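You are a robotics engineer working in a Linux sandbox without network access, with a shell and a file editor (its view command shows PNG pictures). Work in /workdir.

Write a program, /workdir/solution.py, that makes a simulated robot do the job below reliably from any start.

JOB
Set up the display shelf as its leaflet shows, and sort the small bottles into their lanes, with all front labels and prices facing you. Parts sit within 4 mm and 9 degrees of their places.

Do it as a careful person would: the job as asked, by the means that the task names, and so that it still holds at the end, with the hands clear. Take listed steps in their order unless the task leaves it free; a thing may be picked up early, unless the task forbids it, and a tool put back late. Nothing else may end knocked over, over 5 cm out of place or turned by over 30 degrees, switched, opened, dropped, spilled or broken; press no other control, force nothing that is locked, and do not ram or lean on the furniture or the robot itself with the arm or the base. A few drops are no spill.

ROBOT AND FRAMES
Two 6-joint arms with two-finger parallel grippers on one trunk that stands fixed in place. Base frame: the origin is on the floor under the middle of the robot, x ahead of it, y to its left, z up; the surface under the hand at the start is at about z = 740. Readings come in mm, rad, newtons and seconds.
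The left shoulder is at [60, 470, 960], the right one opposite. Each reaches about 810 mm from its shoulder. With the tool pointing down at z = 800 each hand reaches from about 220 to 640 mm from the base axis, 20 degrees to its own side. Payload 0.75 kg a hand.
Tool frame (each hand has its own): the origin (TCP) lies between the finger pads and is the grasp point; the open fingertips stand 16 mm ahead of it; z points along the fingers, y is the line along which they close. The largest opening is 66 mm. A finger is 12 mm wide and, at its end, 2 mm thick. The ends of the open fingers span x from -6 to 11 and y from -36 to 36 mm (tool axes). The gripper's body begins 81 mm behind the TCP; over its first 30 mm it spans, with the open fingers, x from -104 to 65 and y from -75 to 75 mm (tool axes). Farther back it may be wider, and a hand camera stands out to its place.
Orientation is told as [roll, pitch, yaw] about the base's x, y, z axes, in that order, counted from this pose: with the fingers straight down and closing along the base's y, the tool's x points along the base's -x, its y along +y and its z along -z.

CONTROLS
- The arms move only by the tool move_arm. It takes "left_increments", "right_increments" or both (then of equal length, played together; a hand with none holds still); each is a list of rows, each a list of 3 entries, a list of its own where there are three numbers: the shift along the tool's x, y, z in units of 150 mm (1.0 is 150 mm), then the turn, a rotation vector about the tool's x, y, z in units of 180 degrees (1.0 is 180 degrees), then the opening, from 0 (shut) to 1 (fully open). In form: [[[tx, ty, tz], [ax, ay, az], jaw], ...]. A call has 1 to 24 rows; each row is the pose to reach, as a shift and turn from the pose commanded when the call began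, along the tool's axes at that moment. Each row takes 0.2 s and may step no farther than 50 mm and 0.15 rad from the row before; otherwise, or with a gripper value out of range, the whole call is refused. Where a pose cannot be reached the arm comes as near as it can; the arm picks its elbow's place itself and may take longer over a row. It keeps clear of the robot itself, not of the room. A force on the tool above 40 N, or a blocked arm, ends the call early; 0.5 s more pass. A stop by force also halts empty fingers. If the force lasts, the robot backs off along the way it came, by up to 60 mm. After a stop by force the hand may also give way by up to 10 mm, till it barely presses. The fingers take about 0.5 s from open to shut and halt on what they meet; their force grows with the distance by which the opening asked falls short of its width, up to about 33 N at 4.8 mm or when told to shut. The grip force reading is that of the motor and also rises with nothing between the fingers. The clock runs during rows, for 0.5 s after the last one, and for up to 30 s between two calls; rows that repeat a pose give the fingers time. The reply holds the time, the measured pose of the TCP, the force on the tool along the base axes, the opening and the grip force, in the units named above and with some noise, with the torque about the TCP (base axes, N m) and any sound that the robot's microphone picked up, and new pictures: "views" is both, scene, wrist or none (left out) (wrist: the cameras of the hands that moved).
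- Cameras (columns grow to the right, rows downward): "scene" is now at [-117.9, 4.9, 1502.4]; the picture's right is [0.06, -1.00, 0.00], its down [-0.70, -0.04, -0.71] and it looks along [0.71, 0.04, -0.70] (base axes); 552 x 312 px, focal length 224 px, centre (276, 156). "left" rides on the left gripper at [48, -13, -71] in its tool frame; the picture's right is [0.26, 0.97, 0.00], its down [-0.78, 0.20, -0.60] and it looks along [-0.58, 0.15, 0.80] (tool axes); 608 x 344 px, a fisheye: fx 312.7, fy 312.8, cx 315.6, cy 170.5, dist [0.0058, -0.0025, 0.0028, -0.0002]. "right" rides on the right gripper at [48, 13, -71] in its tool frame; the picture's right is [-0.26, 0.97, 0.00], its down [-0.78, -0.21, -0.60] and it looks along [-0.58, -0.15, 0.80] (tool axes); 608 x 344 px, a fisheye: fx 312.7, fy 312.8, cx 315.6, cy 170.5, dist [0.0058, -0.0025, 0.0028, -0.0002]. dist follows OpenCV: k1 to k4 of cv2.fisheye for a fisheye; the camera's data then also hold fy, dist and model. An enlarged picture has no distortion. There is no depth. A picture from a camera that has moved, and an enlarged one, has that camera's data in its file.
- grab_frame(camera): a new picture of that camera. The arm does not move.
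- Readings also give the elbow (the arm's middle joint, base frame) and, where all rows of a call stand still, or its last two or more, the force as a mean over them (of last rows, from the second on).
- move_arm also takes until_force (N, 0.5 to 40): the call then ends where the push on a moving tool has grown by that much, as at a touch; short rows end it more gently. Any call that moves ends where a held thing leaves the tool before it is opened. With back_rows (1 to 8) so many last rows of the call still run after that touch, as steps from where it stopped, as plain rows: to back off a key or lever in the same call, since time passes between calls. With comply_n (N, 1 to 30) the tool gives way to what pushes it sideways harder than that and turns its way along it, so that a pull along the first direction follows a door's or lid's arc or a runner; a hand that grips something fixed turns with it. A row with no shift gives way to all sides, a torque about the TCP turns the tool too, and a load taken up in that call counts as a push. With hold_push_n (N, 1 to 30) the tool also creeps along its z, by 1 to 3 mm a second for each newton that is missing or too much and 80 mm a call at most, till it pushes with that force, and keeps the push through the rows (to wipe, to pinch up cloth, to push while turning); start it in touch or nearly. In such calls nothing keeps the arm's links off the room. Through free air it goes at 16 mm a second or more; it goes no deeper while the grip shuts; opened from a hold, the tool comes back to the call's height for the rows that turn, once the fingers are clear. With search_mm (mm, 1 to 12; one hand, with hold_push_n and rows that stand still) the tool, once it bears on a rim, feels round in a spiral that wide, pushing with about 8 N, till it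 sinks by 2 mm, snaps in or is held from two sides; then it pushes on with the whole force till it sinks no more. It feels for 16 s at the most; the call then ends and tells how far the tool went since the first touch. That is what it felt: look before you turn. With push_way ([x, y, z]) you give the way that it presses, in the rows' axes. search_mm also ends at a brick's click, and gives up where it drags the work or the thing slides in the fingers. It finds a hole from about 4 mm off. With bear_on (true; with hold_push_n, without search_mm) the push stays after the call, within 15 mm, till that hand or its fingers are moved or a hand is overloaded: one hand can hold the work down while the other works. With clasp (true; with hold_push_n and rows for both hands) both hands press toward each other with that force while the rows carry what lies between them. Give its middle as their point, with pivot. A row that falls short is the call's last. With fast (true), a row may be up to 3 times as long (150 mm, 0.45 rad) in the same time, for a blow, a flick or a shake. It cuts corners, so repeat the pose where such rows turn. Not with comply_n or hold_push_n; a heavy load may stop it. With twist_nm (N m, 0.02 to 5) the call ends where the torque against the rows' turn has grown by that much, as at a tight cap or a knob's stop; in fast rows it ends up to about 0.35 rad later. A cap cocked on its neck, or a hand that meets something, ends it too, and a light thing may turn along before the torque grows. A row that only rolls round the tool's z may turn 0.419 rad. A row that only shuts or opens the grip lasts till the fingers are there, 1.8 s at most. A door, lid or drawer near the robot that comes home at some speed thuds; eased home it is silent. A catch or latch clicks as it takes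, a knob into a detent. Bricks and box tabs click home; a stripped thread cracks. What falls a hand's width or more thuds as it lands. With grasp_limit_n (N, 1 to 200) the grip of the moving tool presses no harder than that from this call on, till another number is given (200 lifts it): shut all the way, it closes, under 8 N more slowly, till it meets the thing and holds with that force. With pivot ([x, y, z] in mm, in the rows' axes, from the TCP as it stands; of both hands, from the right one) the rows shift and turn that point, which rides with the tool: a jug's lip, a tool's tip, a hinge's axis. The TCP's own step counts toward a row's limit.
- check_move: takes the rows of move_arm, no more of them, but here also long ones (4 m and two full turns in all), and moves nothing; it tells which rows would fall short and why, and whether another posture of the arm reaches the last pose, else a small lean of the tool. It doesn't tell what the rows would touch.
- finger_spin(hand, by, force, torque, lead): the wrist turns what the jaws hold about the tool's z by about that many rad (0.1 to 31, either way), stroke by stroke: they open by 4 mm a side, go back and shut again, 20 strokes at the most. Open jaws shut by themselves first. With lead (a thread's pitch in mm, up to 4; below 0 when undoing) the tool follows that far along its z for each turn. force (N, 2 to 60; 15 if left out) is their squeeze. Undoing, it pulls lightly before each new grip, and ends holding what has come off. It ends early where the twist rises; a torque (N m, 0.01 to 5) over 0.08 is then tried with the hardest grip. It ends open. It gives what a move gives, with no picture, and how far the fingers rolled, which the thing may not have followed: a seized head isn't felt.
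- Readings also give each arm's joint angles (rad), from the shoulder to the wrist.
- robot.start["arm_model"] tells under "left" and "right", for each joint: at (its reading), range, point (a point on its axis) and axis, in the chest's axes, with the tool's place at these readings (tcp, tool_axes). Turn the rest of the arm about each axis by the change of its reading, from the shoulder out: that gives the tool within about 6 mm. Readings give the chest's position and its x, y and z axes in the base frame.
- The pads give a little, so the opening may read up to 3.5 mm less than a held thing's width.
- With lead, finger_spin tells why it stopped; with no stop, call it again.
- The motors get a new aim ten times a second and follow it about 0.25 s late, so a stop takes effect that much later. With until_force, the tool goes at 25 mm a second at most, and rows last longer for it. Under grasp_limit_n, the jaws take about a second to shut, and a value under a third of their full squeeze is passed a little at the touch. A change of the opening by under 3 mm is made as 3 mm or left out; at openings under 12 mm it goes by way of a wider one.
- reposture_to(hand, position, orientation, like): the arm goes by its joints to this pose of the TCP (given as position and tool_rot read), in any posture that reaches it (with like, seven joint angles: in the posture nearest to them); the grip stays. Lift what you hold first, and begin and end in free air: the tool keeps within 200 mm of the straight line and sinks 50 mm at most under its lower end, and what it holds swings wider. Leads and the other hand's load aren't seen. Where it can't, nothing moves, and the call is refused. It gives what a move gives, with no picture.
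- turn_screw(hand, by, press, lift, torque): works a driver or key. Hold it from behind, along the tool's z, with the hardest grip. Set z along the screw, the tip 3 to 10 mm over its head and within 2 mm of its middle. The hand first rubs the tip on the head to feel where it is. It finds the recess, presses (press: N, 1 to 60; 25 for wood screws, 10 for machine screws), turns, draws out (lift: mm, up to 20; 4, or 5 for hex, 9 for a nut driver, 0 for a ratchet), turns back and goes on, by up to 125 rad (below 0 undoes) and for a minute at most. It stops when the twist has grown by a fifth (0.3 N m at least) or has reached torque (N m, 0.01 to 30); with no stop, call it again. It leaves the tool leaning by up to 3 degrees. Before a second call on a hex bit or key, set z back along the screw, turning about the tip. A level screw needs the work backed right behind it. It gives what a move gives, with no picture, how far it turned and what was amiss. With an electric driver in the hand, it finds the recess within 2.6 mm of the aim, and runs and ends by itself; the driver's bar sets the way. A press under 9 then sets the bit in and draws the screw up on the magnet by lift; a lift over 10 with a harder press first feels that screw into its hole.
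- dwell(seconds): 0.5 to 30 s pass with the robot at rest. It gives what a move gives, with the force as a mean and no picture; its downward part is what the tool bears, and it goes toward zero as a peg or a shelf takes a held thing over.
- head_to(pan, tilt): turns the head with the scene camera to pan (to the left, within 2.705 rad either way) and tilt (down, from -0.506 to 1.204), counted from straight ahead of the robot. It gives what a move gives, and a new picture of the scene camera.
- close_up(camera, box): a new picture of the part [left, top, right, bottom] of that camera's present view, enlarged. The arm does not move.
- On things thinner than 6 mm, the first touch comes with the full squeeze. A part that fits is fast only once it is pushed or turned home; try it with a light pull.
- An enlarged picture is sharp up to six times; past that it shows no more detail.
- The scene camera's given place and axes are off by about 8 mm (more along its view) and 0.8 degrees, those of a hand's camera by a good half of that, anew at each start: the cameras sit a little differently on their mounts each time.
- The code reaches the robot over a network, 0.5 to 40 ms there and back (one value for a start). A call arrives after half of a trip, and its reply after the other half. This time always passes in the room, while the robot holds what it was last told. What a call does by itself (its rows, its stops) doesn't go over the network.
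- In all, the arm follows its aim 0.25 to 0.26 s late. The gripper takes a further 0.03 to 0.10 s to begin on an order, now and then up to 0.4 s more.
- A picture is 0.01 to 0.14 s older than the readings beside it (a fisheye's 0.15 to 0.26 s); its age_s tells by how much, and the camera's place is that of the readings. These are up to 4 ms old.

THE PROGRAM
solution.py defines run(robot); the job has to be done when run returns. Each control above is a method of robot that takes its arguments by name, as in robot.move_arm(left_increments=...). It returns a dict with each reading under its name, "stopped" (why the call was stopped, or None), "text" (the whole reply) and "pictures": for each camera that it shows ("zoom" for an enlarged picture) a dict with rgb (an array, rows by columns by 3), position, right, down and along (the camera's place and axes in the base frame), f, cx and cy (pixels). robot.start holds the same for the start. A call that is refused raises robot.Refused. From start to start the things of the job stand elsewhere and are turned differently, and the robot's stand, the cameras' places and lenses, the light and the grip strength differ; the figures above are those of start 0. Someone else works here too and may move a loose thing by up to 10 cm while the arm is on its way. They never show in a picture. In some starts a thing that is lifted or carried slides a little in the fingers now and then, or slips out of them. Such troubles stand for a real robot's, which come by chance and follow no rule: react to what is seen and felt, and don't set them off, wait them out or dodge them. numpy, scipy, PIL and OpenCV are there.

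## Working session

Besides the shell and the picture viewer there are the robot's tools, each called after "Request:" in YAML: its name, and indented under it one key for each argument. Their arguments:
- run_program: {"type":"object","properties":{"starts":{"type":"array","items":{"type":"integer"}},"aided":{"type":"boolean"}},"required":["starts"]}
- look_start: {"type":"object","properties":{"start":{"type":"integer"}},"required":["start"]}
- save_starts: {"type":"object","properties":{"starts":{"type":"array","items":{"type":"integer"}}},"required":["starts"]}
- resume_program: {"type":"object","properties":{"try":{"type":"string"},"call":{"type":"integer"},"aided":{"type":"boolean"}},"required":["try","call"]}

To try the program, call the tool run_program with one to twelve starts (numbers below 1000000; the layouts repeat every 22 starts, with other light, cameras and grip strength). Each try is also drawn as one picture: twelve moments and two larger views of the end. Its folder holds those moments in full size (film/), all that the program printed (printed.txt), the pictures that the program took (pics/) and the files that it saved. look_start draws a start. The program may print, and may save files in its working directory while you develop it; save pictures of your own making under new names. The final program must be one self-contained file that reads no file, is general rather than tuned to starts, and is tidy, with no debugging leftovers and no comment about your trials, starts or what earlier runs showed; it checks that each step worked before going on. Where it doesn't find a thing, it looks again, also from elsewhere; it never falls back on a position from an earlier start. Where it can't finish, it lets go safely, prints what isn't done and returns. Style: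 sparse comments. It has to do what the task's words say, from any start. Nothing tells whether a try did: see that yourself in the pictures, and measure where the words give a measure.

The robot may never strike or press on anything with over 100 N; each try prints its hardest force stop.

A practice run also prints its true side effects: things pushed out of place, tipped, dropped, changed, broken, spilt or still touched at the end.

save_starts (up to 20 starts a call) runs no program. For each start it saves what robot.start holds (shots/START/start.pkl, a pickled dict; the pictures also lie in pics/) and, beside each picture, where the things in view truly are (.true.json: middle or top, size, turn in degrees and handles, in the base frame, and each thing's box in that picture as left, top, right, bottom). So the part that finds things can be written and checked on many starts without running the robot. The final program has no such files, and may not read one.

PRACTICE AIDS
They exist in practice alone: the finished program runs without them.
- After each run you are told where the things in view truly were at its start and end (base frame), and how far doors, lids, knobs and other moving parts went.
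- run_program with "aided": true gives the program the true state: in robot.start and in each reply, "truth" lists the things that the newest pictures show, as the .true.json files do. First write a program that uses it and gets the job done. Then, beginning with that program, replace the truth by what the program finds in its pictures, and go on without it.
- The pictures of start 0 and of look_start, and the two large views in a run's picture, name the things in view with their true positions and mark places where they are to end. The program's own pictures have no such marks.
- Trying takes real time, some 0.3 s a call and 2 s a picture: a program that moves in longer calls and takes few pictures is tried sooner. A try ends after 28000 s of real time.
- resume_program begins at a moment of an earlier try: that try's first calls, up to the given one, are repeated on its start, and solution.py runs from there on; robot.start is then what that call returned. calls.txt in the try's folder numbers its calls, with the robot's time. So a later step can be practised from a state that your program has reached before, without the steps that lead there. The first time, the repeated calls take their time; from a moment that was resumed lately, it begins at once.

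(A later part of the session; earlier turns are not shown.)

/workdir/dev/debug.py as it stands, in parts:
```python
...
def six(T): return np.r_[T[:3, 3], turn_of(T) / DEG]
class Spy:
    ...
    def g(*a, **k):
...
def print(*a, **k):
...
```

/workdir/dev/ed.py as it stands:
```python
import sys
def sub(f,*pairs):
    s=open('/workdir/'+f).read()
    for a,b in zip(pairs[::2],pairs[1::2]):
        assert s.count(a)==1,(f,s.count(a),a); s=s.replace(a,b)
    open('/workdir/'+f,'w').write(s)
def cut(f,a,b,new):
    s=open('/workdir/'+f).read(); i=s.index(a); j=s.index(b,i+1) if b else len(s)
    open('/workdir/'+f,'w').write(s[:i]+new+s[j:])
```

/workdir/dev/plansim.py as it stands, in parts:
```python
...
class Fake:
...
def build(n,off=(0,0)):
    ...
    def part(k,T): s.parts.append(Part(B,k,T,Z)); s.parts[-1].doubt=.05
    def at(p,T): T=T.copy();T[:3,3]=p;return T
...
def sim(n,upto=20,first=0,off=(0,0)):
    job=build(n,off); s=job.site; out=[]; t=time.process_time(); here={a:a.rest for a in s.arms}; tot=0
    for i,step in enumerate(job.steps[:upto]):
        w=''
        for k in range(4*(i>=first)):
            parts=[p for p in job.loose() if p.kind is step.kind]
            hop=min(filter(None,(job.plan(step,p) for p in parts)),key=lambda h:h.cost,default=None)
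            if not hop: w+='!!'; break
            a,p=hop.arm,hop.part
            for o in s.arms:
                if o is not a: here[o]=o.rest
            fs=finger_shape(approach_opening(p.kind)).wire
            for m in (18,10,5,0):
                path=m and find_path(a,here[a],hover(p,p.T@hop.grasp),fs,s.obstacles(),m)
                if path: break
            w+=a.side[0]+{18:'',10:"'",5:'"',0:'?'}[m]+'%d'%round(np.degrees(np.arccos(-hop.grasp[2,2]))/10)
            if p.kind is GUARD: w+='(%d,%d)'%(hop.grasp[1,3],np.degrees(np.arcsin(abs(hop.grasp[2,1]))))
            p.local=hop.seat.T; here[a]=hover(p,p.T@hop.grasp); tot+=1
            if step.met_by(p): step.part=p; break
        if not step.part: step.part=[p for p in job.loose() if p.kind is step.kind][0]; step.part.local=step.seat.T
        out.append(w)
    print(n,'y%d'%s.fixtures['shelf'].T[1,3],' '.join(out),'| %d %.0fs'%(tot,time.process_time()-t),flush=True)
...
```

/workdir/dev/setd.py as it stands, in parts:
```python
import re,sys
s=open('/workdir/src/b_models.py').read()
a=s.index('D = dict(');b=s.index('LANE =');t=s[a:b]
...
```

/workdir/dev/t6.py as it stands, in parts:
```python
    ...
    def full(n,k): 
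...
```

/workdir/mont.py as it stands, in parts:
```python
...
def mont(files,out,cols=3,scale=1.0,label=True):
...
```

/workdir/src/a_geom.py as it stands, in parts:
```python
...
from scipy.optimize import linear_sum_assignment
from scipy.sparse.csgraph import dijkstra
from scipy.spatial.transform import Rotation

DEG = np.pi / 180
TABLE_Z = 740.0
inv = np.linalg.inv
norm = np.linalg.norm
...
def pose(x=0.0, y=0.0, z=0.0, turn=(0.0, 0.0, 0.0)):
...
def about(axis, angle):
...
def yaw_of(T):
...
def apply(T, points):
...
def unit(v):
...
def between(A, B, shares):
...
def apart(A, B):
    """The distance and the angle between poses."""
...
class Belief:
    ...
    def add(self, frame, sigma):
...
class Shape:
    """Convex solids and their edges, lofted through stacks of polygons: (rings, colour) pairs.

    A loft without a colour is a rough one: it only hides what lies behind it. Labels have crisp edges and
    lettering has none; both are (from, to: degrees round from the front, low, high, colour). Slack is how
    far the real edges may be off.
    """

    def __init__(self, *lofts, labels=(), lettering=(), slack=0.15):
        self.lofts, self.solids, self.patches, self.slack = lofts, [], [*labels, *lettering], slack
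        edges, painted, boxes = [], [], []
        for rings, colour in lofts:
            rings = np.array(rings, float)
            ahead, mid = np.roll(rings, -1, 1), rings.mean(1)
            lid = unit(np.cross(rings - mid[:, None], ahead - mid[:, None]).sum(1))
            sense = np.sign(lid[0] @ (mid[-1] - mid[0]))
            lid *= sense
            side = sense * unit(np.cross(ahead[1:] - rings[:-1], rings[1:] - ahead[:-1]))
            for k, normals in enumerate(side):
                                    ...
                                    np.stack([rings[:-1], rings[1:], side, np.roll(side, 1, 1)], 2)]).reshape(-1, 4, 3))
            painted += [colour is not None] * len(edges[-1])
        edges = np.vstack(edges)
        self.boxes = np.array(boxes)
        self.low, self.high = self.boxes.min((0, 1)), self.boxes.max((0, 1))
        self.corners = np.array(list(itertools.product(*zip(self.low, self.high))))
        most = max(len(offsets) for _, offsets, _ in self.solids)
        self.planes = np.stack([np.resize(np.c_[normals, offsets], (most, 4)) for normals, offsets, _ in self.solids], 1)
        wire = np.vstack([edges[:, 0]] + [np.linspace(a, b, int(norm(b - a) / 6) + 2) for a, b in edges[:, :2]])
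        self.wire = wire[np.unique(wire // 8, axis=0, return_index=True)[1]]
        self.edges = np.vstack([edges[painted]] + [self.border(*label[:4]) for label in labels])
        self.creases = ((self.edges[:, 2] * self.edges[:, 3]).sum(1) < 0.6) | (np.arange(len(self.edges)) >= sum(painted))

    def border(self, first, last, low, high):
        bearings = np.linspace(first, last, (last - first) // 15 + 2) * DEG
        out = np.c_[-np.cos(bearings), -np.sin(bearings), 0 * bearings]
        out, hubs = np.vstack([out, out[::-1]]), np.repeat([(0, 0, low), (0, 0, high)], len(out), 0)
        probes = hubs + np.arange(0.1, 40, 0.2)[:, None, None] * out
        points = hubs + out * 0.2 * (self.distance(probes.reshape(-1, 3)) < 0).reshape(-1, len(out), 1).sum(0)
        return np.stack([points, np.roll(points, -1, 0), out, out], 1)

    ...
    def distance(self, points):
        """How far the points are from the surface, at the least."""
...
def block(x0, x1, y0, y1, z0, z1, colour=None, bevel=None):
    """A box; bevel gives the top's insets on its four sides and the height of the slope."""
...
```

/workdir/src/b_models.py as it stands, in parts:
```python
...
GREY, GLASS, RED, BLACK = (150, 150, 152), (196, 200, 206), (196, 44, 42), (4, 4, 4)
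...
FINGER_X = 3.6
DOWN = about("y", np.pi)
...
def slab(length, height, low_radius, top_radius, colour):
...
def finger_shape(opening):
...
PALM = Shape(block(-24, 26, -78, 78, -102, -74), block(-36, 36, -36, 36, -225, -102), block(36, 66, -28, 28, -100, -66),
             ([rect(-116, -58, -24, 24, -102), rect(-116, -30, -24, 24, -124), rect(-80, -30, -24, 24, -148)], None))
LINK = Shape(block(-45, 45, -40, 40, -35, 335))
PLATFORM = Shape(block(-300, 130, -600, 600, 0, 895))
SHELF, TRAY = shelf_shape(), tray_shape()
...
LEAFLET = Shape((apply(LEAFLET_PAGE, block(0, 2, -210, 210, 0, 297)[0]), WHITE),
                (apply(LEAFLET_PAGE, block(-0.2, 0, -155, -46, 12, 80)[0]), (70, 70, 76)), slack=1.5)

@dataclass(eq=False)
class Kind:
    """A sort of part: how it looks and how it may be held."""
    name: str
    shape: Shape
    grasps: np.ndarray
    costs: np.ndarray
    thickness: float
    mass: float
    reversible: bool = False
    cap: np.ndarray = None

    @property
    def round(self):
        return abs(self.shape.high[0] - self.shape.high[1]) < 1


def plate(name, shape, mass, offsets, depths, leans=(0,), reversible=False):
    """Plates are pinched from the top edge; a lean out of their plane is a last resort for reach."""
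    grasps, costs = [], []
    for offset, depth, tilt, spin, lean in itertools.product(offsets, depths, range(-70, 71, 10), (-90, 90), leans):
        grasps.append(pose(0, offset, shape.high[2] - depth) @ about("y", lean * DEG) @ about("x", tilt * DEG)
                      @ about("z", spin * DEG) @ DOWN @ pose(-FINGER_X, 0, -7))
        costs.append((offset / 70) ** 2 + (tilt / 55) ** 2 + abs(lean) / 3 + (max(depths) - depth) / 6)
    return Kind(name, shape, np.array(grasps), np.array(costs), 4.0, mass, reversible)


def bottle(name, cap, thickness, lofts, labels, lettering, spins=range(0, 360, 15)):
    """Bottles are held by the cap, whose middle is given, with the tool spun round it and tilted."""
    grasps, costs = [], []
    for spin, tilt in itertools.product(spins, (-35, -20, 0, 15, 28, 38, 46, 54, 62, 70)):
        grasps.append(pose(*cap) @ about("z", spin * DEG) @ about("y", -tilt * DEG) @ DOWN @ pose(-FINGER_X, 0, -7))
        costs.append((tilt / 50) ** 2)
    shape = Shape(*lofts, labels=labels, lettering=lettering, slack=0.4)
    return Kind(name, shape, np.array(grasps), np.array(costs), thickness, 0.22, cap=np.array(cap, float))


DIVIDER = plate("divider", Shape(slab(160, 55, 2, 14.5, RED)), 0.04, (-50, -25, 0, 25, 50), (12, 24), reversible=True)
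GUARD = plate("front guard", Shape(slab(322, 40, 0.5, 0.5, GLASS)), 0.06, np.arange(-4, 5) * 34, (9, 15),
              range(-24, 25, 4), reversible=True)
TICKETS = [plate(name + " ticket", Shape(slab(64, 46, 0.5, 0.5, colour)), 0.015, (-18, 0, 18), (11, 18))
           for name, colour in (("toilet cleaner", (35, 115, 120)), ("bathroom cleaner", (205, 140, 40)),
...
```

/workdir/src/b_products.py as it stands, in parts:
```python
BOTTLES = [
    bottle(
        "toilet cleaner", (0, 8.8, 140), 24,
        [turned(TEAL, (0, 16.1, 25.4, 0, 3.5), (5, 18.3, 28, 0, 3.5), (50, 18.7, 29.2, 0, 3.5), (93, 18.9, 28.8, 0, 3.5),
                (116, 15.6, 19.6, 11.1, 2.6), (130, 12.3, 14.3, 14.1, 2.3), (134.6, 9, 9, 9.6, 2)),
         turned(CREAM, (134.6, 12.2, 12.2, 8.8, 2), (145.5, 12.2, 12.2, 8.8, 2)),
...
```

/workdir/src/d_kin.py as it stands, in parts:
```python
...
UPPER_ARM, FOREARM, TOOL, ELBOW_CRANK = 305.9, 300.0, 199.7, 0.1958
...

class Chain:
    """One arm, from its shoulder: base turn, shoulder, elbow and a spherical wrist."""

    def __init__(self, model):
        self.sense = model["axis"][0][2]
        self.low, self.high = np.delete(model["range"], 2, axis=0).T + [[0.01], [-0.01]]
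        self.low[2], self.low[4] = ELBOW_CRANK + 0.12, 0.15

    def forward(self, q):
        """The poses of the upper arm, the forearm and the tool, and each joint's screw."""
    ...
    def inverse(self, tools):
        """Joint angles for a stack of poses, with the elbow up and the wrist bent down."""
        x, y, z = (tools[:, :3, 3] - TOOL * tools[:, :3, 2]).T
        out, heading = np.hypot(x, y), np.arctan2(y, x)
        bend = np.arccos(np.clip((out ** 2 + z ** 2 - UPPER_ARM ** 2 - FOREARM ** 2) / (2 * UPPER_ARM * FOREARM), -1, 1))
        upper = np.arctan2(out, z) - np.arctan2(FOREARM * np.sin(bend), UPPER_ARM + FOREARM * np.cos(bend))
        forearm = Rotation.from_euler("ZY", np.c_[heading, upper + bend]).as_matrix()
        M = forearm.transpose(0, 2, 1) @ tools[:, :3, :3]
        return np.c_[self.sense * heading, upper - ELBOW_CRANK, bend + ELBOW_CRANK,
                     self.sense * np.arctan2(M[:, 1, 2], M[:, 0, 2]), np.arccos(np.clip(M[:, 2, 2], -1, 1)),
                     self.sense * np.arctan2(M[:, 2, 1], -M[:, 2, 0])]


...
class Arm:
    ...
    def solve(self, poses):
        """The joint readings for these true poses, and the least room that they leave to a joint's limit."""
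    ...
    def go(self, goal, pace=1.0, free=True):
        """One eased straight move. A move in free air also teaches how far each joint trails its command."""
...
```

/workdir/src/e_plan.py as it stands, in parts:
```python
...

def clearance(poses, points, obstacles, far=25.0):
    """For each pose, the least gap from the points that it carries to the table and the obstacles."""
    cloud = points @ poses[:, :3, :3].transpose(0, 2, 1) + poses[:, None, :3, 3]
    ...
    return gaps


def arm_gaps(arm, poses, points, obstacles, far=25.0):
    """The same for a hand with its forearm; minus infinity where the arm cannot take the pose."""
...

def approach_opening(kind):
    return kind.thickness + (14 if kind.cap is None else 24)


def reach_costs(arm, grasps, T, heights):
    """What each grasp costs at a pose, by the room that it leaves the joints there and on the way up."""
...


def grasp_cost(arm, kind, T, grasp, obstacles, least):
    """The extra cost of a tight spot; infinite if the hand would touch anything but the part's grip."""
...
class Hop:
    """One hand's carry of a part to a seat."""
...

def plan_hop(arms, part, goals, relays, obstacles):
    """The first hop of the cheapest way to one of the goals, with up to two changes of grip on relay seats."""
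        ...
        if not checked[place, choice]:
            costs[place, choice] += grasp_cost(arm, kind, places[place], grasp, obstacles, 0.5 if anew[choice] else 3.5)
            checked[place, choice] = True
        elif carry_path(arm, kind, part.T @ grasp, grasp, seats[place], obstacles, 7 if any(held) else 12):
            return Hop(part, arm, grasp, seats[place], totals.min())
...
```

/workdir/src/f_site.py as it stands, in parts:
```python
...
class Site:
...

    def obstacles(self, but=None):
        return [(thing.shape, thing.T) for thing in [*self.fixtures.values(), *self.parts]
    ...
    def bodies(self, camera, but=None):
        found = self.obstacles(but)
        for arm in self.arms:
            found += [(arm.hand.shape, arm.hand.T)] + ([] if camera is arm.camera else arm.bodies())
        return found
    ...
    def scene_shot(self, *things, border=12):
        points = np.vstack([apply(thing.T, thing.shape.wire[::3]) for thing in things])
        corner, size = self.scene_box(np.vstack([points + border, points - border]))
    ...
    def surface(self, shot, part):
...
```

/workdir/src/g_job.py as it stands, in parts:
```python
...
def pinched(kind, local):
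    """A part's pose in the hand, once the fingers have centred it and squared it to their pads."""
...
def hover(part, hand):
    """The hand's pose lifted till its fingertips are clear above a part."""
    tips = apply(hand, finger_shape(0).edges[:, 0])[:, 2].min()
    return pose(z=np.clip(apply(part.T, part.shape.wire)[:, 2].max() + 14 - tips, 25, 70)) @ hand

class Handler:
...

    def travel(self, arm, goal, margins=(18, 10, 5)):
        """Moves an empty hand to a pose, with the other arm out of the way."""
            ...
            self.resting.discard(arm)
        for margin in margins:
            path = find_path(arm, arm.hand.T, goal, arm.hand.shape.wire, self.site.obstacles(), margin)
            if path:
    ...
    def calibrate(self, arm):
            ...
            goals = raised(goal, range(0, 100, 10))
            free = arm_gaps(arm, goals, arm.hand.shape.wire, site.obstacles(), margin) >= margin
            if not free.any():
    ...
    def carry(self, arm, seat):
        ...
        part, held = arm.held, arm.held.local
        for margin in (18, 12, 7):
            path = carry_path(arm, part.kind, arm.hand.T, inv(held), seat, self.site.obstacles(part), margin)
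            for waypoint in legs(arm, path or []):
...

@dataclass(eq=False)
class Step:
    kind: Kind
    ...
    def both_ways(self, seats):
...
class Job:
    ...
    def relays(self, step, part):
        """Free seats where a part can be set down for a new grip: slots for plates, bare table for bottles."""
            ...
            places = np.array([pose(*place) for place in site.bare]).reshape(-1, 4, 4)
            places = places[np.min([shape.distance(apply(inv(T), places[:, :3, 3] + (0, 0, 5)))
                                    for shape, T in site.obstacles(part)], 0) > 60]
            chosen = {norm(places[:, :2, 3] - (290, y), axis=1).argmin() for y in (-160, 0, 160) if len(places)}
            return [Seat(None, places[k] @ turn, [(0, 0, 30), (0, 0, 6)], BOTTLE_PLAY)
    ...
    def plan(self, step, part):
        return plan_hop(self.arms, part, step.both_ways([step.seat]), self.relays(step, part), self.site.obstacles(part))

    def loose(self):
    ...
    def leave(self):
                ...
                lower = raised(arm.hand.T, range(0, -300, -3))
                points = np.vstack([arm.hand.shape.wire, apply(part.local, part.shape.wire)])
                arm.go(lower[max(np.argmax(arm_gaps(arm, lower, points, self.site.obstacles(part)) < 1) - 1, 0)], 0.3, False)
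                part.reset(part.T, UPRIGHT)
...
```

```bash
cd /workdir/dev; python3 - <<'E'
from ed import *
sub('src/a_geom.py','from scipy.sparse.csgraph import dijkstra\n','',
'''        wire = np.vstack([edges[:, 0]] + [np.linspace(a, b, int(norm(b - a) / 6) + 2) for a, b in edges[:, :2]])
        self.wire = wire[np.unique(wire // 8, axis=0, return_index=True)[1]]
''','',
'''    def border(self''','''    @functools.cached_property
    def skin(self):
        """Points all over the surface."""
        points = []
        for rings, colour in self.lofts:
            rings, gap = np.array(rings, float), 14 if colour is None else 8
            rings = np.vstack([0 * rings[:1] + rings[0].mean(0), rings, 0 * rings[:1] + rings[-1].mean(0)])
            for lower, upper in zip(rings, rings[1:]):
                band = np.linspace(lower, upper, int(norm(upper - lower, axis=1).max() / gap) + 2).transpose(1, 0, 2)
                points += [np.linspace(a, b, int(norm(b - a, axis=1).max() / gap) + 1, endpoint=False).reshape(-1, 3)
                           for a, b in zip(band, np.roll(band, -1, 0))]
        return np.unique(np.vstack(points).round(), axis=0)

    def border(self''')
cut('src/e_plan.py','def clearance(','def approach_opening','''class Relief:
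    """The height of what stands on the table, for telling where a hand can be."""
    CELL, CORNER, SIZE = 2, np.array([100, -760]), np.array([420, 820])

    def __init__(self, things):
        points = np.vstack([apply(thing.T, thing.shape.skin) for thing in things] + [[0, 0, 0]])
        heights = np.full(self.SIZE, TABLE_Z, np.float32)
        np.maximum.at(heights, self.cells(points.T), np.float32(points[:, 2]))
        heights[:(PLATFORM_EDGE - self.CORNER[0]) // self.CELL] = PLATFORM_Z
        self.grown = {0: cv2.morphologyEx(heights, cv2.MORPH_CLOSE, np.ones((5, 5)))}

    def cells(self, points):
        return tuple(((points[k] - self.CORNER[k]) / self.CELL).astype(int).clip(0, self.SIZE[k] - 1) for k in (0, 1))

    def clears(self, poses, points, margin):
        """For each pose, whether the points that it carries keep the margin."""
        if margin not in self.grown:
            disc = cv2.getStructuringElement(cv2.MORPH_ELLIPSE, 2 * [margin // self.CELL * 2 + 1])
            self.grown[margin] = cv2.dilate(self.grown[0], disc) + margin
        cloud = (np.float32(poses[:, :3, :3]) @ np.float32(points.T) + np.float32(poses[:, :3, 3:])).transpose(1, 0, 2)
        return (cloud[2] > self.grown[margin][self.cells(cloud)]).all(1)

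    def admits(self, arm, poses, points, margin):
        """The same for a hand with its forearm, where the arm can take the pose at all."""
        q, room = arm.solve(poses)
        free = (room > 0) & self.clears(poses, points, margin)
        free[free] = self.clears(poses[free], PALM.skin, margin)
        if free.any():
            fore = poses @ pose(z=-TOOL)
            fore[:, :3, :3] = swung(arm.chain.sense * q[:, 0], q[:, 1] + q[:, 2])
            free[free] = self.clears(fore[free] @ pose(z=-FOREARM), LINK.skin, margin)
        return free


def raised(T, heights):
    return np.array([pose(z=height) @ T for height in heights])


def roadmap(arm, start, goal, level):
    """Poses to pass by: round the start, and scattered along the way, toward the robot and above."""
    rng, ends = np.random.default_rng(2), arm.solve(np.array([start, goal]))[0]
    vias = [pose(*shift) @ start for shift in itertools.product((0, -170), range(-110, 111, 22), (20, 50))]
    for share in rng.uniform(-0.1, 1.1, 90).clip(0, 1):
        via = arm.chain.forward(ends[0] + share * (ends[1] - ends[0]))[2]
        if level:
            via = about("z", yaw_of(via @ inv(goal))) @ goal
        via[:3, 3] = start[:3, 3] + share * (goal - start)[:3, 3] + rng.uniform((-240, -90, 10), (30, 90, 220))
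        vias.append(via)
    return vias


def find_path(arm, start, goal, points, relief, margin, level=False):
    """Straight moves from above the start to above the goal, by a best-first search that checks its edges late."""
    heights = np.arange(0, 226, 15)
    nodes = np.vstack([raised(start, heights), raised(goal, heights), roadmap(arm, start, goal, level)])
    rise, drop = np.full((2, len(nodes)), np.inf)
    rise[:len(heights)] = drop[len(heights):2 * len(heights)] = heights + 60 * (heights > 0)
    usable = relief.admits(arm, nodes, points, margin)
    nodes, rise, drop = nodes[usable], rise[usable], drop[usable]
    if np.isinf(rise.min(initial=np.inf) + drop.min(initial=np.inf)):
        return None
    q, (distance, angle) = arm.solve(nodes)[0], apart(nodes[:, None], nodes)
    length = distance + 130 * angle
    costs = np.where(np.abs(q[:, None] - q).max(2) < 3.6, length + 120, np.inf)
    ahead = np.minimum((length + 120 + drop).min(1), drop)
    edges, reached = np.where(np.eye(len(nodes)), rise + ahead, np.inf), {}
    for _ in range(1500):
        last, node = np.unravel_index(edges.argmin(), edges.shape)
        spent, edges[last, node] = edges[last, node] - ahead[node], np.inf
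        if np.isinf(spent):
            break
        poses = between(nodes[last], nodes[node], np.linspace(0, 1, int(length[last, node] / 12) + 3))
        if (relief.admits(arm, poses[2::5], points, margin).all() and relief.admits(arm, poses, points, margin).all()
                and np.abs(np.diff(arm.solve(poses)[0], axis=0)).max() < 0.3):
            reached[node] = reached.get(last, []) + [nodes[node]]
            if np.isfinite(drop[node]):
                return reached[node]
            edges[node] = spent + costs[node] + ahead
            edges[:, list(reached)] = np.inf
    return None


''')
cut('src/e_plan.py','def grasp_cost(','@dataclass\nclass Hop','''def grasp_cost(arm, kind, T, grasp, relief, eye, held):
    """The extra cost of a tight spot and of hiding the part from an eye; infinite if the hand would touch."""
    own = kind.shape.distance(apply(grasp, np.vstack([PALM.skin, finger_shape(kind.thickness + 8).skin]))).min()
    poses, fingers = raised(T @ grasp, (0, 20)), finger_shape(approach_opening(kind)).skin
    for margin, cost in ((14, 0), (8, 0.4), (4, 1.2), (2, 4))[:4 if held else 3 * (own > 1.2)]:
        if relief.admits(arm, poses, fingers, margin).all():
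            corners = apply(T, kind.shape.corners)
            sights = corners + unit(eye - corners) * np.arange(20, 330, 15)[:, None, None]
            hidden = PALM.distance(apply(inv(poses[0]), sights).reshape(-1, 3)).reshape(-1, 8).min(0) < 0
            return cost + 1.6 * hidden.mean()
    return np.inf


def carry_path(arm, kind, start, grasp, seat, relief, margin):
    points = np.vstack([finger_shape(kind.thickness).skin, apply(inv(grasp), kind.shape.skin)])
    return find_path(arm, start, seat.at(seat.approach[0]) @ grasp, points, relief, margin, level=True)


''')
sub('src/e_plan.py','def plan_hop(arms, part, goals, relays, obstacles):','def plan_hop(arms, part, goals, relays, relief, eye):',
'grasp_cost(arm, kind, places[place], grasp, obstacles, 0.5 if anew[choice] else 3.5)','grasp_cost(arm, kind, places[place], grasp, relief, eye, anew[choice] > 0)',
'seats[place], obstacles, 7 if any(held) else 12)','seats[place], relief, 8 if any(held) else 12)')
sub('src/b_models.py','PLATFORM = Shape(block(-300, 130, -600, 600, 0, 895))','PLATFORM_EDGE, PLATFORM_Z = 130, 895')
sub('src/d_kin.py','''        forearm = Rotation.from_euler("ZY", np.c_[heading, upper + bend]).as_matrix()
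        M = forearm.transpose(0, 2, 1) @ tools[:, :3, :3]''','''        M = swung(heading, upper + bend).transpose(0, 2, 1) @ tools[:, :3, :3]''',
'class Chain:','''def swung(heading, pitch):
    """A stack of rotations: about y by the pitch, then about z by the heading."""
    a, b, c, d = np.cos(heading), np.sin(heading), np.cos(pitch), np.sin(pitch)
    return np.array([[a * c, -b, a * d], [b * c, a, b * d], [-d, 0 * d, c]]).transpose(2, 0, 1)


class Chain:''')
cut('src/f_site.py','    def obstacles(self','        for arm in self.arms:\n            found','''    def things(self, but=None):
        return [thing for thing in [*self.fixtures.values(), *self.parts] if thing is not but]

    def bodies(self, camera, but=None):
        found = [(thing.shape, thing.T) for thing in self.things(but)]
''')
sub('src/f_site.py','thing.shape.wire[::3]','thing.shape.skin[::3]')
sub('src/g_job.py','''        for margin in margins:
            path = find_path(arm, arm.hand.T, goal, arm.hand.shape.wire, self.site.obstacles(), margin)''','''        relief = Relief(self.site.things())
        for margin in margins:
            path = find_path(arm, arm.hand.T, goal, arm.hand.shape.skin, relief, margin)''',
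'margins=(18, 10, 5)','margins=(18, 10, 4)',
'free = arm_gaps(arm, goals, arm.hand.shape.wire, site.obstacles(), margin) >= margin','free = Relief(site.things()).admits(arm, goals, arm.hand.shape.skin, margin)',
'(18, 12, 7)','(18, 12, 8)','self.site.obstacles(part), margin)','Relief(self.site.things(part)), margin)',
'apply(part.T, part.shape.wire)[:, 2].max()','apply(part.T, part.shape.skin)[:, 2].max()',
'''            places = places[np.min([shape.distance(apply(inv(T), places[:, :3, 3] + (0, 0, 5)))
                                    for shape, T in site.obstacles(part)], 0) > 60]
''','''            places = places[Relief(site.things(part)).clears(places, np.array([(0, 0, 61)]), 60)]
''',
'''        return plan_hop(self.arms, part, step.both_ways([step.seat]), self.relays(step, part), self.site.obstacles(part))''',
'''        return plan_hop(self.arms, part, step.both_ways([step.seat]), self.relays(step, part),
                        Relief(self.site.things(part)), self.site.camera.T[:3, 3])''',
'''                points = np.vstack([arm.hand.shape.wire, apply(part.local, part.shape.wire)])
                arm.go(lower[max(np.argmax(arm_gaps(arm, lower, points, self.site.obstacles(part)) < 1) - 1, 0)], 0.3, False)''',
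'''                points = np.vstack([arm.hand.shape.skin, apply(part.local, part.shape.skin)])
                free = Relief(self.site.things(part)).admits(arm, lower, points, 0)
                arm.go(lower[max(free.argmin() - 1, 0)], 0.3, free=False)''')
E
grep -n "wire\|obstacles\|arm_gaps" ../src/*.py; python3 -c "
from lib import *
print([len(s.skin) for s in (PALM,LINK,finger_shape(20),SHELF,LEAFLET,TRAY,GUARD.shape,DIVIDER.shape,*[b.shape for b in BOTTLES])])"; python3 -m cProfile -s cumtime plansim.py 5 | grep -E "^5|e_plan|d_kin|a_geom" | head -16 | cut -c1-130
```

```text
[1220, 938, 528, 16498, 5985, 8076, 3714, 1286, 1042, 1011, 699, 1015]
        3    0.032    0.011    0.681    0.227 e_plan.py:145(plan_hop)
        1    0.000    0.000    0.468    0.468 a_geom.py:1(<module>)
      624    0.012    0.000    0.450    0.001 e_plan.py:117(grasp_cost)
    49874    0.091    0.000    0.426    0.000 a_geom.py:30(pose)
     1148    0.016    0.000    0.407    0.000 e_plan.py:46(admits)
    27783    0.048    0.000    0.364    0.000 a_geom.py:37(about)
     3098    0.095    0.000    0.217    0.000 e_plan.py:38(clears)
        3    0.001    0.000    0.177    0.059 e_plan.py:28(__init__)
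     1276    0.019    0.000    0.175    0.000 d_kin.py:132(solve)
       21    0.014    0.001    0.175    0.008 a_geom.py:216(skin)
        3    0.000    0.000    0.150    0.050 e_plan.py:130(carry_path)
        3    0.002    0.001    0.144    0.048 e_plan.py:75(find_path)
     1278    0.045    0.000    0.118    0.000 d_kin.py:34(inverse)
     3101    0.004    0.000    0.092    0.000 e_plan.py:35(cells)
     9303    0.038    0.000    0.088    0.000 e_plan.py:36(<genexpr>)
        3    0.005    0.002    0.065    0.022 e_plan.py:62(roadmap)Traceback (most recent call last):
  File "<frozen runpy>", line 203, in _run_module_as_main
  File "<frozen runpy>", line 88, in _run_code
    main()
    ~~~~^^
    runctx(code, globs, None, options.outfile, options.sort)
    ~~~~~~^^^^^^^^^^^^^^^^^^^^^^^^^^^^^^^^^^^^^^^^^^^^^^^^^^
    return _pyprofile._Utils(Profile).runctx(statement, globals, locals,
           ~~~~~~~~~~~~~~~~~~~~~~~~~~~~~~~~~^^^^^^^^^^^^^^^^^^^^^^^^^^^^
                                             filename, sort)
                                             ^^^^^^^^^^^^^^^
    prof.runctx(statement, globals, locals)
    ~~~~~~~~~~~^^^^^^^^^^^^^^^^^^^^^^^^^^^^
    exec(cmd, globals, locals)
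    ~~~~^^^^^^^^^^^^^^^^^^^^^^
  File "plansim.py", line 55, in <module>
    for n in sys.argv[1:]: sim(int(n))
                           ~~~^^^^^^^^
  File "plansim.py", line 43, in sim
    fs=finger_shape(approach_opening(p.kind)).wire
       ^^^^^^^^^^^^^^^^^^^^^^^^^^^^^^^^^^^^^^^^^^^
AttributeError: 'Shape' object has no attribute 'wire'
```

```bash
cd /workdir/dev; sed -i 's/\.wire/.skin/; s/s.obstacles()/Relief(s.things())/' plansim.py; (python3 plansim.py 0 1 2 3 4 5 6 7 8 9 10 > o1.txt 2>&1 &  python3 plansim.py 11 12 13 14 15 16 17 18 19 20 21 > o2.txt 2>&1; wait); cat o1.txt o2.txt
```

```text
0 y64 l5 l1 l2 !! !! !! !! !! l2 r2l5 l2l2 l3 r6 r3l1 l5 l5 r4l4 r5 r4 l2r3 | 20 20s
1 y61 l2 l1 l1 l2(135,12) r0l2 r2 r0 r2 l2 l2 r0l3 l3 r5 r3l1 l3 l4 r4l2 r5 r3 l3 | 24 13s
2 y156 l1 l1 l0 l2(39,4) r0l0 l2 r2 r2 l2 l3 r3l3 l1 r3l1 r7 l2 l3 r5l1 r5 r5 l1 | 24 13s
3 y-32 r6 l3 l2 r3(-102,12) r2 r0 r2 r1 l2 l2l3 r2l5 r5 l3 r2 l5 l5 r3 r1 r1 l3r1 | 23 13s
4 y62 l2 l1 l0 l2(101,3) r0l0 r2 r0 r2 l2 l3 r0l3 l2 r5 r3l1 l3 l5 r4l2 r5 r3 l3 | 24 13s
5 y117 l1 l1 l0 l2(39,12) r0l1 l2 r2 r0 l2 l3 r0l3 l1 r6 r3l1 l4 l3 r4l2 r5 r4 l2 | 24 14s
6 y96 l1 l1 l2 l2(101,7) r0l1 r1l2 r1 r0 l2 l2 r1l5 l2 r6 r3l1 l4 l4 r3l3 r5 r4 l3 | 25 13s
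7 y66 l2 l1 l0 l3(136,3) r2l2 r2 r0 r0 l2 l3 r0l3 l2 r5 r3l1 l3 l5 r4l4 r5 r3 l1r3 | 25 14s
8 y0 l1r4 l3 !! !! r2 r1 r0 r2 l2 r1l4 l3l3 r5 l3 r3l3 l5 l5 r3r1 r3 r3 l3r1 | 24 16s
9 y63 l2 l1 l0 l2(101,12) r0l2 r2 r0 r2 l2 l3 r0l3 l2 r5 r3l1 l3 l5 r4l4 r5 r4 l3r1 | 25 13s
10 y39 l2 l1 l1 l2(101,7) r2l2 r2 r1 r2 l2 l2 r1l3 l4 r5 r3l1 l4 l5 r3r3 r3 r3 l1r1 | 25 14s
11 y98 l2 l1 l1 l2(101,7) r0l1 l2 r2 r2 l2 l2 r0l3 l1 r6 r3l1 l3 l4 r4l3 r5 r4 l3 | 24 15s
12 y64 l3 l1 l1 !! !! !! !! !! l2 r2l4 l3l2 l3 r6 r3l1 l5 l5 r5l4 r5 r5 l2r3 | 20 18s
13 y44 l2 l1 l1 l2(101,12) r2l2 r2 r0 r2 l2 r0l3 l3 r5 l3 r3l1 l4 l5 r4r2 r5 r3 l3r1 | 25 22s
14 y55 l2 l2 l1 l3(102,3) r2l2 r2 r0 r2 l2 l2 r3l5 l4 r5 r3l1 l3 l5 r3l2 r5 r3 l3r1 | 25 13s
15 y115 l2 l2 l1 l2(101,12) !! !! !! !! l2 r2l5 l2l2 l2 r3l1 r6 l3 l5 r5l3 r6 r5 l1r4 | 21 18s
16 y53 l2 l1 l1 !! r0l0 r2 r0 r0 l2 l3 r2l5 l2 r5 r3l1 l3 l5 r3l4 r3 r3 l3r1 | 24 13s
17 y12 l5 l1 l2 !! r0l2 r2 r0 r0 l2 r3l5 l3 r5 l2 r2l3 l5 l5 r4r2 r3 r3 l3r1 | 24 20s
18 y113 l2 l1 l1 !! !! !! !! !! l2 r3l5 l2l2 l4 r3l1 r6 l3 l5 r5l2 r6 r5 l1r4 | 20 16s
19 y55 l2 l1 l1 l2(101,12) !! r2 r0 !! l2 l2 r0l3 l2 r5 r3l1 l3 l5 r3l2 r5 r3 l4 | 21 12s
20 y59 l2 l1 l1 l2(101,3) r0l0 r2 r0 r0 l2 l2 r0l3 l2 r5 r3l1 l4 l4 r4l3 r5 r3 l3 | 24 12s
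21 y3 l2r4 l1 l1 l3(102,12) r2 r2 r2 r0 l2 l2l3 r0l3 r5 l3 r1l3 l5 l5 r5 r3 r1 l3r1 | 25 19s
```

```bash
cd /workdir/dev; python3 - <<'E'
from ed import *
sub('src/e_plan.py','(14 if kind.cap is None else 24)','(11 if kind.cap is None else 24)',
'((14, 0), (8, 0.4), (4, 1.2), (2, 4))[:4 if held else 3 * (own > 1.2)]','((14, 0), (8, 0.4), (4, 1), (2, 2.5), (0, 5))[:5 if held else 4 * (own > 1.2)]')
E
cat > t20.py <<'E'
from plansim import *
for n in (0,8,12,16,17,18,1,3):
    job=build(n); s=job.site; g=s.parts[3]; R=Relief(s.things(g)); print(n,six(g.T).round())
    for a in s.arms:
        G=GUARD.grasps; room=np.min([a.solve(T@G)[1] for T in raised(g.T,(0,30))],0); lean=np.degrees(np.arcsin(abs(G[:,2,1]))).round()
        ok=np.ones(len(G),bool); c=room>-.05
        P=g.T@G[c]; ok[c]=R.clears(P,np.vstack([finger_shape(15).skin,PALM.skin]),2)
        own=np.array([GUARD.shape.distance(apply(x,PALM.skin)).min()>1.2 for x in G[c]]); ok[c]&=own
        print('  ',a.side,[(int(l),int(((room>.015)&(lean==l)).sum()),int(((room>.015)&ok&(lean==l)).sum())) for l in np.unique(lean)])
E
python3 t20.py
```

```text
0 [679.  77. 748.   0.   0.   2.]
   left [(0, 0, 0), (4, 0, 0), (8, 0, 0), (12, 3, 0), (16, 16, 2), (20, 33, 4), (24, 55, 12)]Traceback (most recent call last):
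  File "/workdir/dev/t20.py", line 8, in <module>
    own=np.array([GUARD.shape.distance(apply(x,PALM.skin)).min()>1.2 for x in G[c]]); ok[c]&=own
                                                                                      ^^^^^^^^^^
TypeError: ufunc 'bitwise_and' not supported for the input types, and the inputs could not be safely coerced to any supported types according to the casting rule ''safe''
```

```bash
cd /workdir/dev; sed -i 's/for x in G\[c\]\])/for x in G[c]],bool)/' t20.py; python3 t20.py;  python3 -c "
from plansim import *
for n in (0,8,12,15,16,17,18,19): sim(n,8)"
```

```text
0 [679.  77. 748.   0.   0.   2.]
   left [(0, 0, 0), (4, 0, 0), (8, 0, 0), (12, 3, 0), (16, 16, 2), (20, 33, 4), (24, 55, 12)]
   right [(0, 0, 0), (4, 0, 0), (8, 0, 0), (12, 0, 0), (16, 0, 0), (20, 0, 0), (24, 0, 0)]
8 [633.  15. 748.   0.   0.  -2.]
   left [(0, 0, 0), (4, 0, 0), (8, 2, 0), (12, 16, 0), (16, 34, 3), (20, 50, 5), (24, 65, 6)]
   right [(0, 0, 0), (4, 0, 0), (8, 11, 0), (12, 23, 0), (16, 32, 1), (20, 44, 3), (24, 59, 4)]
12 [682.  80. 748.   0.   0.   1.]
   left [(0, 0, 0), (4, 0, 0), (8, 0, 0), (12, 0, 0), (16, 12, 1), (20, 29, 4), (24, 47, 5)]
   right [(0, 0, 0), (4, 0, 0), (8, 0, 0), (12, 0, 0), (16, 0, 0), (20, 0, 0), (24, 0, 0)]
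16 [653.  69. 748.   0.   0.  -2.]
   left [(0, 0, 0), (4, 0, 0), (8, 0, 0), (12, 12, 0), (16, 32, 3), (20, 56, 7), (24, 81, 16)]
   right [(0, 0, 0), (4, 0, 0), (8, 0, 0), (12, 0, 0), (16, 0, 0), (20, 0, 0), (24, 2, 0)]
17 [652.  22. 748.   0.   0.   3.]
   left [(0, 0, 0), (4, 0, 0), (8, 12, 0), (12, 22, 0), (16, 36, 2), (20, 49, 5), (24, 65, 8)]
   right [(0, 0, 0), (4, 0, 0), (8, 0, 0), (12, 0, 0), (16, 0, 0), (20, 0, 0), (24, 9, 0)]
18 [692. 133. 748.   0.   0.   3.]
   left [(0, 0, 0), (4, 0, 0), (8, 0, 0), (12, 10, 0), (16, 29, 3), (20, 55, 9), (24, 75, 17)]
   right [(0, 0, 0), (4, 0, 0), (8, 0, 0), (12, 0, 0), (16, 0, 0), (20, 0, 0), (24, 0, 0)]
1 [644.  61. 748.   0.   0.  -4.]
   left [(0, 0, 0), (4, 0, 0), (8, 0, 0), (12, 12, 2), (16, 31, 7), (20, 56, 16), (24, 83, 27)]
   right [(0, 0, 0), (4, 0, 0), (8, 0, 0), (12, 0, 0), (16, 7, 0), (20, 12, 0), (24, 20, 1)]
3 [637.  -8. 748.   0.   0.  -3.]
   left [(0, 0, 0), (4, 0, 0), (8, 0, 0), (12, 0, 0), (16, 8, 0), (20, 23, 1), (24, 33, 3)]
   right [(0, 0, 0), (4, 9, 0), (8, 22, 1), (12, 33, 3), (16, 49, 7), (20, 61, 10), (24, 72, 16)]
0 y64 l3 l2 l2 !! r2l2 r3 r2 r2 | 8 2s
8 y0 l2r4 l3 l7 !! r2 r1 r0 r2 | 8 5s
12 y64 l3 l1 l1 !! r0l2 r3 r2 r2 | 8 3s
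15 y115 l2 l2 l1 l2(101,12) r2l2 l4 r2 r2 | 9 3s
16 y53 l2 l1 l1 !! r4 r2 r0 r0 | 7 2s
17 y12 l5 l1 l2 !! r0l2 r2 r0 r0 | 8 8s
18 y113 l2 l2 l1 !! r0l2 l4 r2 r2 | 8 4s
19 y55 l2 l2 l1 l2(101,12) !! r2 r0 !! | 6 3s
```

```bash
cd /workdir/dev; rm -f ../m*.png; python3 - <<'E'
from plansim import *
ims=[]
for n in (8,19,17,0):
    s=build(n).site; H=Relief(s.things()).grown[0][:360,100:700]
    ims.append(cv2.applyColorMap(np.uint8(np.sqrt((H-740).clip(0,200)/200)*255),cv2.COLORMAP_TURBO)[::-1,::-1,::-1].copy())
mont(ims,'/workdir/m.png',2)
E
```

```text
(no output)
```

View /workdir/m.png

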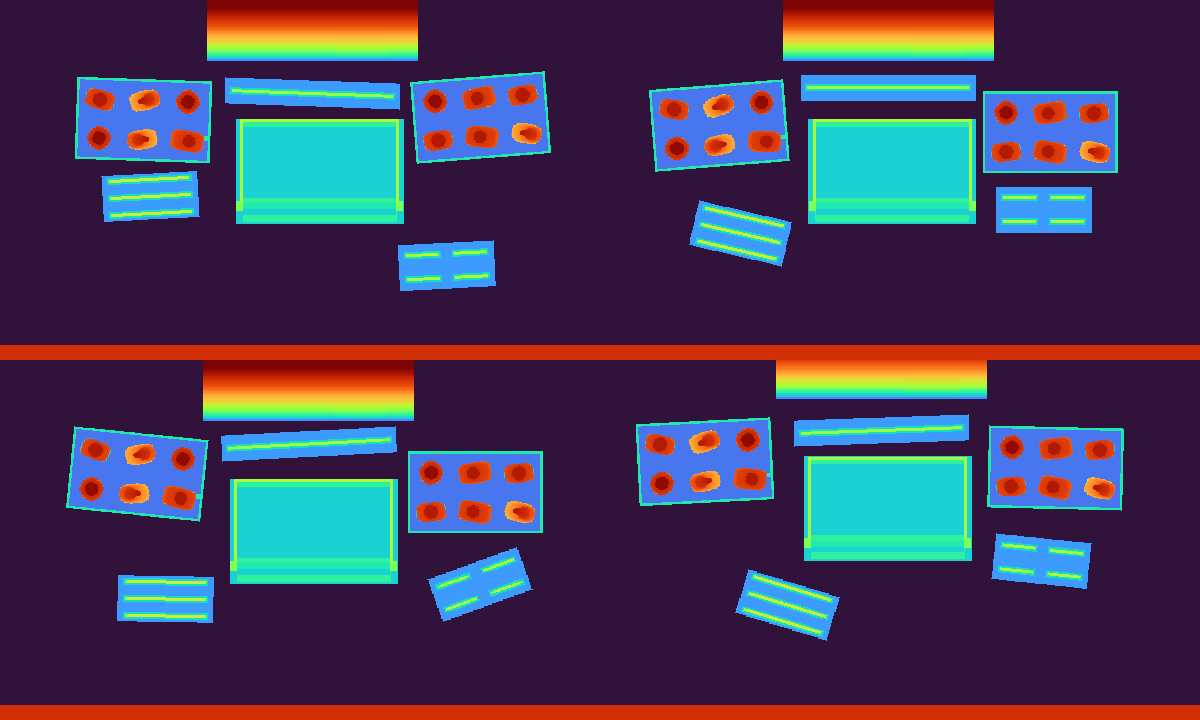

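```bash
cd /workdir/dev; python3 - <<'E'
from ed import *
cut('src/b_models.py','@dataclass(eq=False)\nclass Kind','def bottle(','''@dataclass(eq=False)
class Kind:
    """A sort of part: how it looks, the hand's poses for taking it, and the holds that these end in."""
    name: str
    shape: Shape
    grasps: np.ndarray
    holds: np.ndarray
    costs: np.ndarray
    thickness: float
    mass: float
    reversible: bool = False
    cap: np.ndarray = None

    @property
    def round(self):
        return abs(self.shape.high[0] - self.shape.high[1]) < 1


def plate(name, outline, mass, offsets, depths, most_lean=12, reversible=False):
    """Plates are pinched from the top edge. A hand that leans out of their plane first tips them in their slot."""
    shape, grasps, holds, costs = Shape(outline, slack=0.25, shading=0.6), [], [], []
    leans = [(lean, pose(z=6) @ about("y", np.clip(lean, -9, 9) * DEG) @ pose(z=-6), lean - np.clip(lean, -9, 9))
             for lean in range(-most_lean, most_lean + 1, 3)]
    for offset, depth, tilt, spin in itertools.product(offsets, depths, range(-70, 71, 10), (-90, 90)):
        spot = pose(0, offset, shape.high[2] - depth)
        tool = about("x", tilt * DEG) @ about("z", spin * DEG) @ DOWN @ pose(-FINGER_X, 0, -7)
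        for lean, tipped, rest in leans:
            grasps.append(tipped @ spot @ about("y", rest * DEG) @ tool)
            holds.append(spot @ tool)
            costs.append((offset / 70) ** 2 + (tilt / 55) ** 2 + (lean / 8) ** 2 + abs(lean) / 8 + (max(depths) - depth) / 6)
    return Kind(name, shape, np.array(grasps), np.array(holds), np.array(costs), 4.0, mass, reversible)


''')
sub('src/b_models.py','return Kind(name, shape, np.array(grasps), np.array(costs), thickness, 0.22','return Kind(name, shape, np.array(grasps), np.array(grasps), np.array(costs), thickness, 0.22',
'Shape(slab(160, 55, 2, 14.5, RED))','slab(160, 55, 2, 14.5, RED)',
'''Shape(slab(322, 40, 0.5, 0.5, GLASS)), 0.06, np.arange(-4, 5) * 34, (9, 15),
              range(-24, 25, 4), reversible=True)''','slab(322, 40, 0.5, 0.5, GLASS), 0.06, range(-140, 141, 28), (10, 15), 24, reversible=True)',
'Shape(slab(64, 46, 0.5, 0.5, colour))','slab(64, 46, 0.5, 0.5, colour)')
sub('src/a_geom.py','''    far the real edges may be off.
''','''    far the real edges may be off, and shading how far the log brightness of its faces may.
''','lettering=(), slack=0.15):','lettering=(), slack=0.15, shading=0.0):',
'''        self.lofts, self.solids, self.patches, self.slack = lofts, [], [*labels, *lettering], slack
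''','''        self.lofts, self.solids, self.patches = lofts, [], [*labels, *lettering]
        self.slack, self.shading = slack, shading
''')
cut('src/e_plan.py','def approach_opening','def reach_costs','''def approach_opening(kind, grasp):
    return kind.thickness + (11 + 2 * round(abs(grasp[0, 3])) if kind.cap is None else 24)


''')
cut('src/e_plan.py','    own = kind.shape.distance','    for margin, cost in','''    opening = approach_opening(kind, grasp)
    closing = finger_shape(opening if kind.cap is None else kind.thickness + 8)
    own = kind.shape.distance(apply(grasp, np.vstack([PALM.skin, closing.skin]))).min()
    poses, fingers = raised(T @ grasp, (0, 20)), finger_shape(opening).skin
''')
cut('src/e_plan.py','def plan_hop',None,'''def plan_hop(arms, part, goals, relays, relief, eye):
    """The first hop of the cheapest way to one of the goals, with up to two changes of grip on relay seats.

    A table holds the cost of each grasp of each arm at each place; an entry is checked once a best way uses it.
    """
    kind, seats, held = part.kind, [None] + goals + relays, [arm.held is part for arm in arms]
    present = [inv(part.local) if any(held) else kind.holds[0]]
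    grasps, holds = np.vstack([kind.grasps, present]), np.vstack([kind.holds, present])
    places = [(part.T, grasps, (0, 30) if kind.cap is None else (0, 48))]
    places += [(seat.T, holds, (0, seat.approach[0][2])) for seat in seats[1:]]
    costs = np.array([[reach_costs(arm, *place) + np.r_[kind.costs / 2, 0] for arm in arms] for place in places])
    if any(held):
        costs[0] = np.inf
    costs[0, :, -1] = np.where(held, 0, np.inf)
    costs, anew = costs.reshape(len(places), -1), np.tile(np.r_[0 * kind.costs, np.inf], len(arms))
    detours = np.array([apart(T, part.T)[0] + apart(T, goals[0].T)[0] for T, _, _ in places]) / 500
    checked, tried = np.isinf(costs) | (costs == 0), 0
    while tried < 25:
        holding, stages = [costs[0]], []
        for _ in range(3):
            stages.append((holding[-1] + costs).min(1) + detours + 4)
            holding.append((stages[-1][:, None] + costs)[1 + len(goals):].min(0, initial=np.inf) + anew)
        totals = np.array(stages)[:, 1:1 + len(goals)]
        if np.isinf(totals.min()):
            break
        last, place = np.add(np.unravel_index(totals.argmin(), totals.shape), (0, 1))
        used = []
        for stage in range(last, -1, -1):
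            choice = (holding[stage] + costs[place]).argmin()
            used.append((place, choice))
            place = stage and (stages[stage - 1] + costs[:, choice])[1 + len(goals):].argmin() + 1 + len(goals)
            used.append((place, choice))
        place, choice = next((pair for pair in used[::-1] if not checked[pair]), used[-2])
        side, k = divmod(choice, len(grasps))
        T, poses, _ = places[place]
        if not checked[place, choice]:
            same = choice - k + np.flatnonzero((poses == poses[k]).all((1, 2)))
            costs[place, same] += grasp_cost(arms[side], kind, T, poses[k], relief, eye, anew[choice] > 0)
            checked[place, same] = True
        elif carry_path(arms[side], kind, part.T @ grasps[k], holds[k], seats[place], relief, 8 if any(held) else 12):
            return Hop(part, arms[side], grasps[k], seats[place], totals.min())
        elif any(held):
            costs[place, choice], tried = np.inf, tried + 1
        else:
            costs[0, np.tile(apart(grasps, grasps[k])[1] < 20 * DEG, len(arms))] += 0.4
            costs[0, choice], tried = np.inf, tried + 1
    return None
''')
sub('src/e_plan.py','def reach_costs(arm, grasps, T, heights):','def reach_costs(arm, T, grasps, heights):',
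'def carry_path(arm, kind, start, grasp, seat, relief, margin):','def carry_path(arm, kind, start, hold, seat, relief, margin):',
'apply(inv(grasp), kind.shape.skin)])','apply(inv(hold), kind.shape.skin)])','seat.at(seat.approach[0]) @ grasp, points','seat.at(seat.approach[0]) @ hold, points')
sub('dev/plansim.py','approach_opening(p.kind)','approach_opening(p.kind,hop.grasp)',"if p.kind is GUARD:","if p.kind is GUARD or p.kind.cap is None and abs(hop.grasp[2,1])>.01:",
"here[a]=hover(p,p.T@hop.grasp)","here[a]=hover(p,p.T@inv(pinched(p.kind,inv(hop.grasp))))")
E
cat > ps.sh <<'E'
cd /workdir/dev; for k in 0 1; do python3 -c "
from plansim import *
for n in range($k,22,2): sim(n,$1)" > o$k.txt 2>&1 & done; wait; sort -n o0.txt o1.txt
E
bash ps.sh "8,0,(4,0)"
```

```text
0 y64 l5(57,2) l2 l2 l2(139,14) r2l2 r3 r2 r2 | 9 7s
1 y61 l2 l1 l1 l3(112,14) r0l2 r2 r0 r2 | 9 7s
2 y156 l1 l1 l0 l2(33,6) l4 l2 r2 r2 | 8 6s
3 y-32 r6(-54,5) l4(57,3) l2 r3(-112,12) r2 r0 r2 r1 | 8 16s
4 y62 l3 l1 l2 l2(111,5) r0l2 r2 r0 r2 | 9 10s
5 y117 l1 l1 l0 l2(33,14) r0l1 l2 r2 r0 | 9 8s
6 y96 l2 l2 l1 l1(109,9) r0l1 l2(23,6) r1 r0 | 9 7s
7 y66 l2 l1 l1 l3(112,5) r2l2 r2 r0 r0 | 9 8s
8 y0 l2r4 l3 l1(2,9) l3(111,18) r2 r2 r0 r2 | 9 11s
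9 y63 l2 l2 l0 l2(111,12) r0l2 r2 r0 r2 | 9 8s
10 y39 l4(57,2) l1 l1 l2(111,8) r4 r2 r1 r2 | 8 13s
11 y98 l2 l1 l1 l2(111,8) r0l1 r3 r2 r2 | 9 9s
12 y64 l3 l1 l2 l3(111,21) r0l2 r3 r2 r2 | 9 9s
13 y44 l4(57,2) l2 l1 l2(111,8) r4 r2 r0 r2 | 8 10s
14 y55 l2 l2 l1 l3(112,5) r4 r2 r0 r2 | 8 6s
15 y115 l2 l2 l1 l2(111,12) r2l2 l4(19,2) r2 r2 | 9 7s
16 y53 l2 l1 l1 l2(111,14) r4 r2 r0 r0 | 8 6s
17 y12 l5(57,2) l2 l2 l3(111,18) r3(-6,9) r2 r0 r0 | 8 10s
18 y113 l2 l2 l0 l2(111,14) r0l2 l4 r2 r2 | 9 7s
19 y55 l2 l2 l1 l2(111,12) r4(-19,5) r2 r0 r1(-22,6) | 8 8s
20 y59 l2 l2 l1 l2(111,5) r0l0 r2 r0 r0 | 9 11s
21 y3 l2r4 l2 l1 l2(111,12) r4 r2 r2 r0 | 9 8s
```

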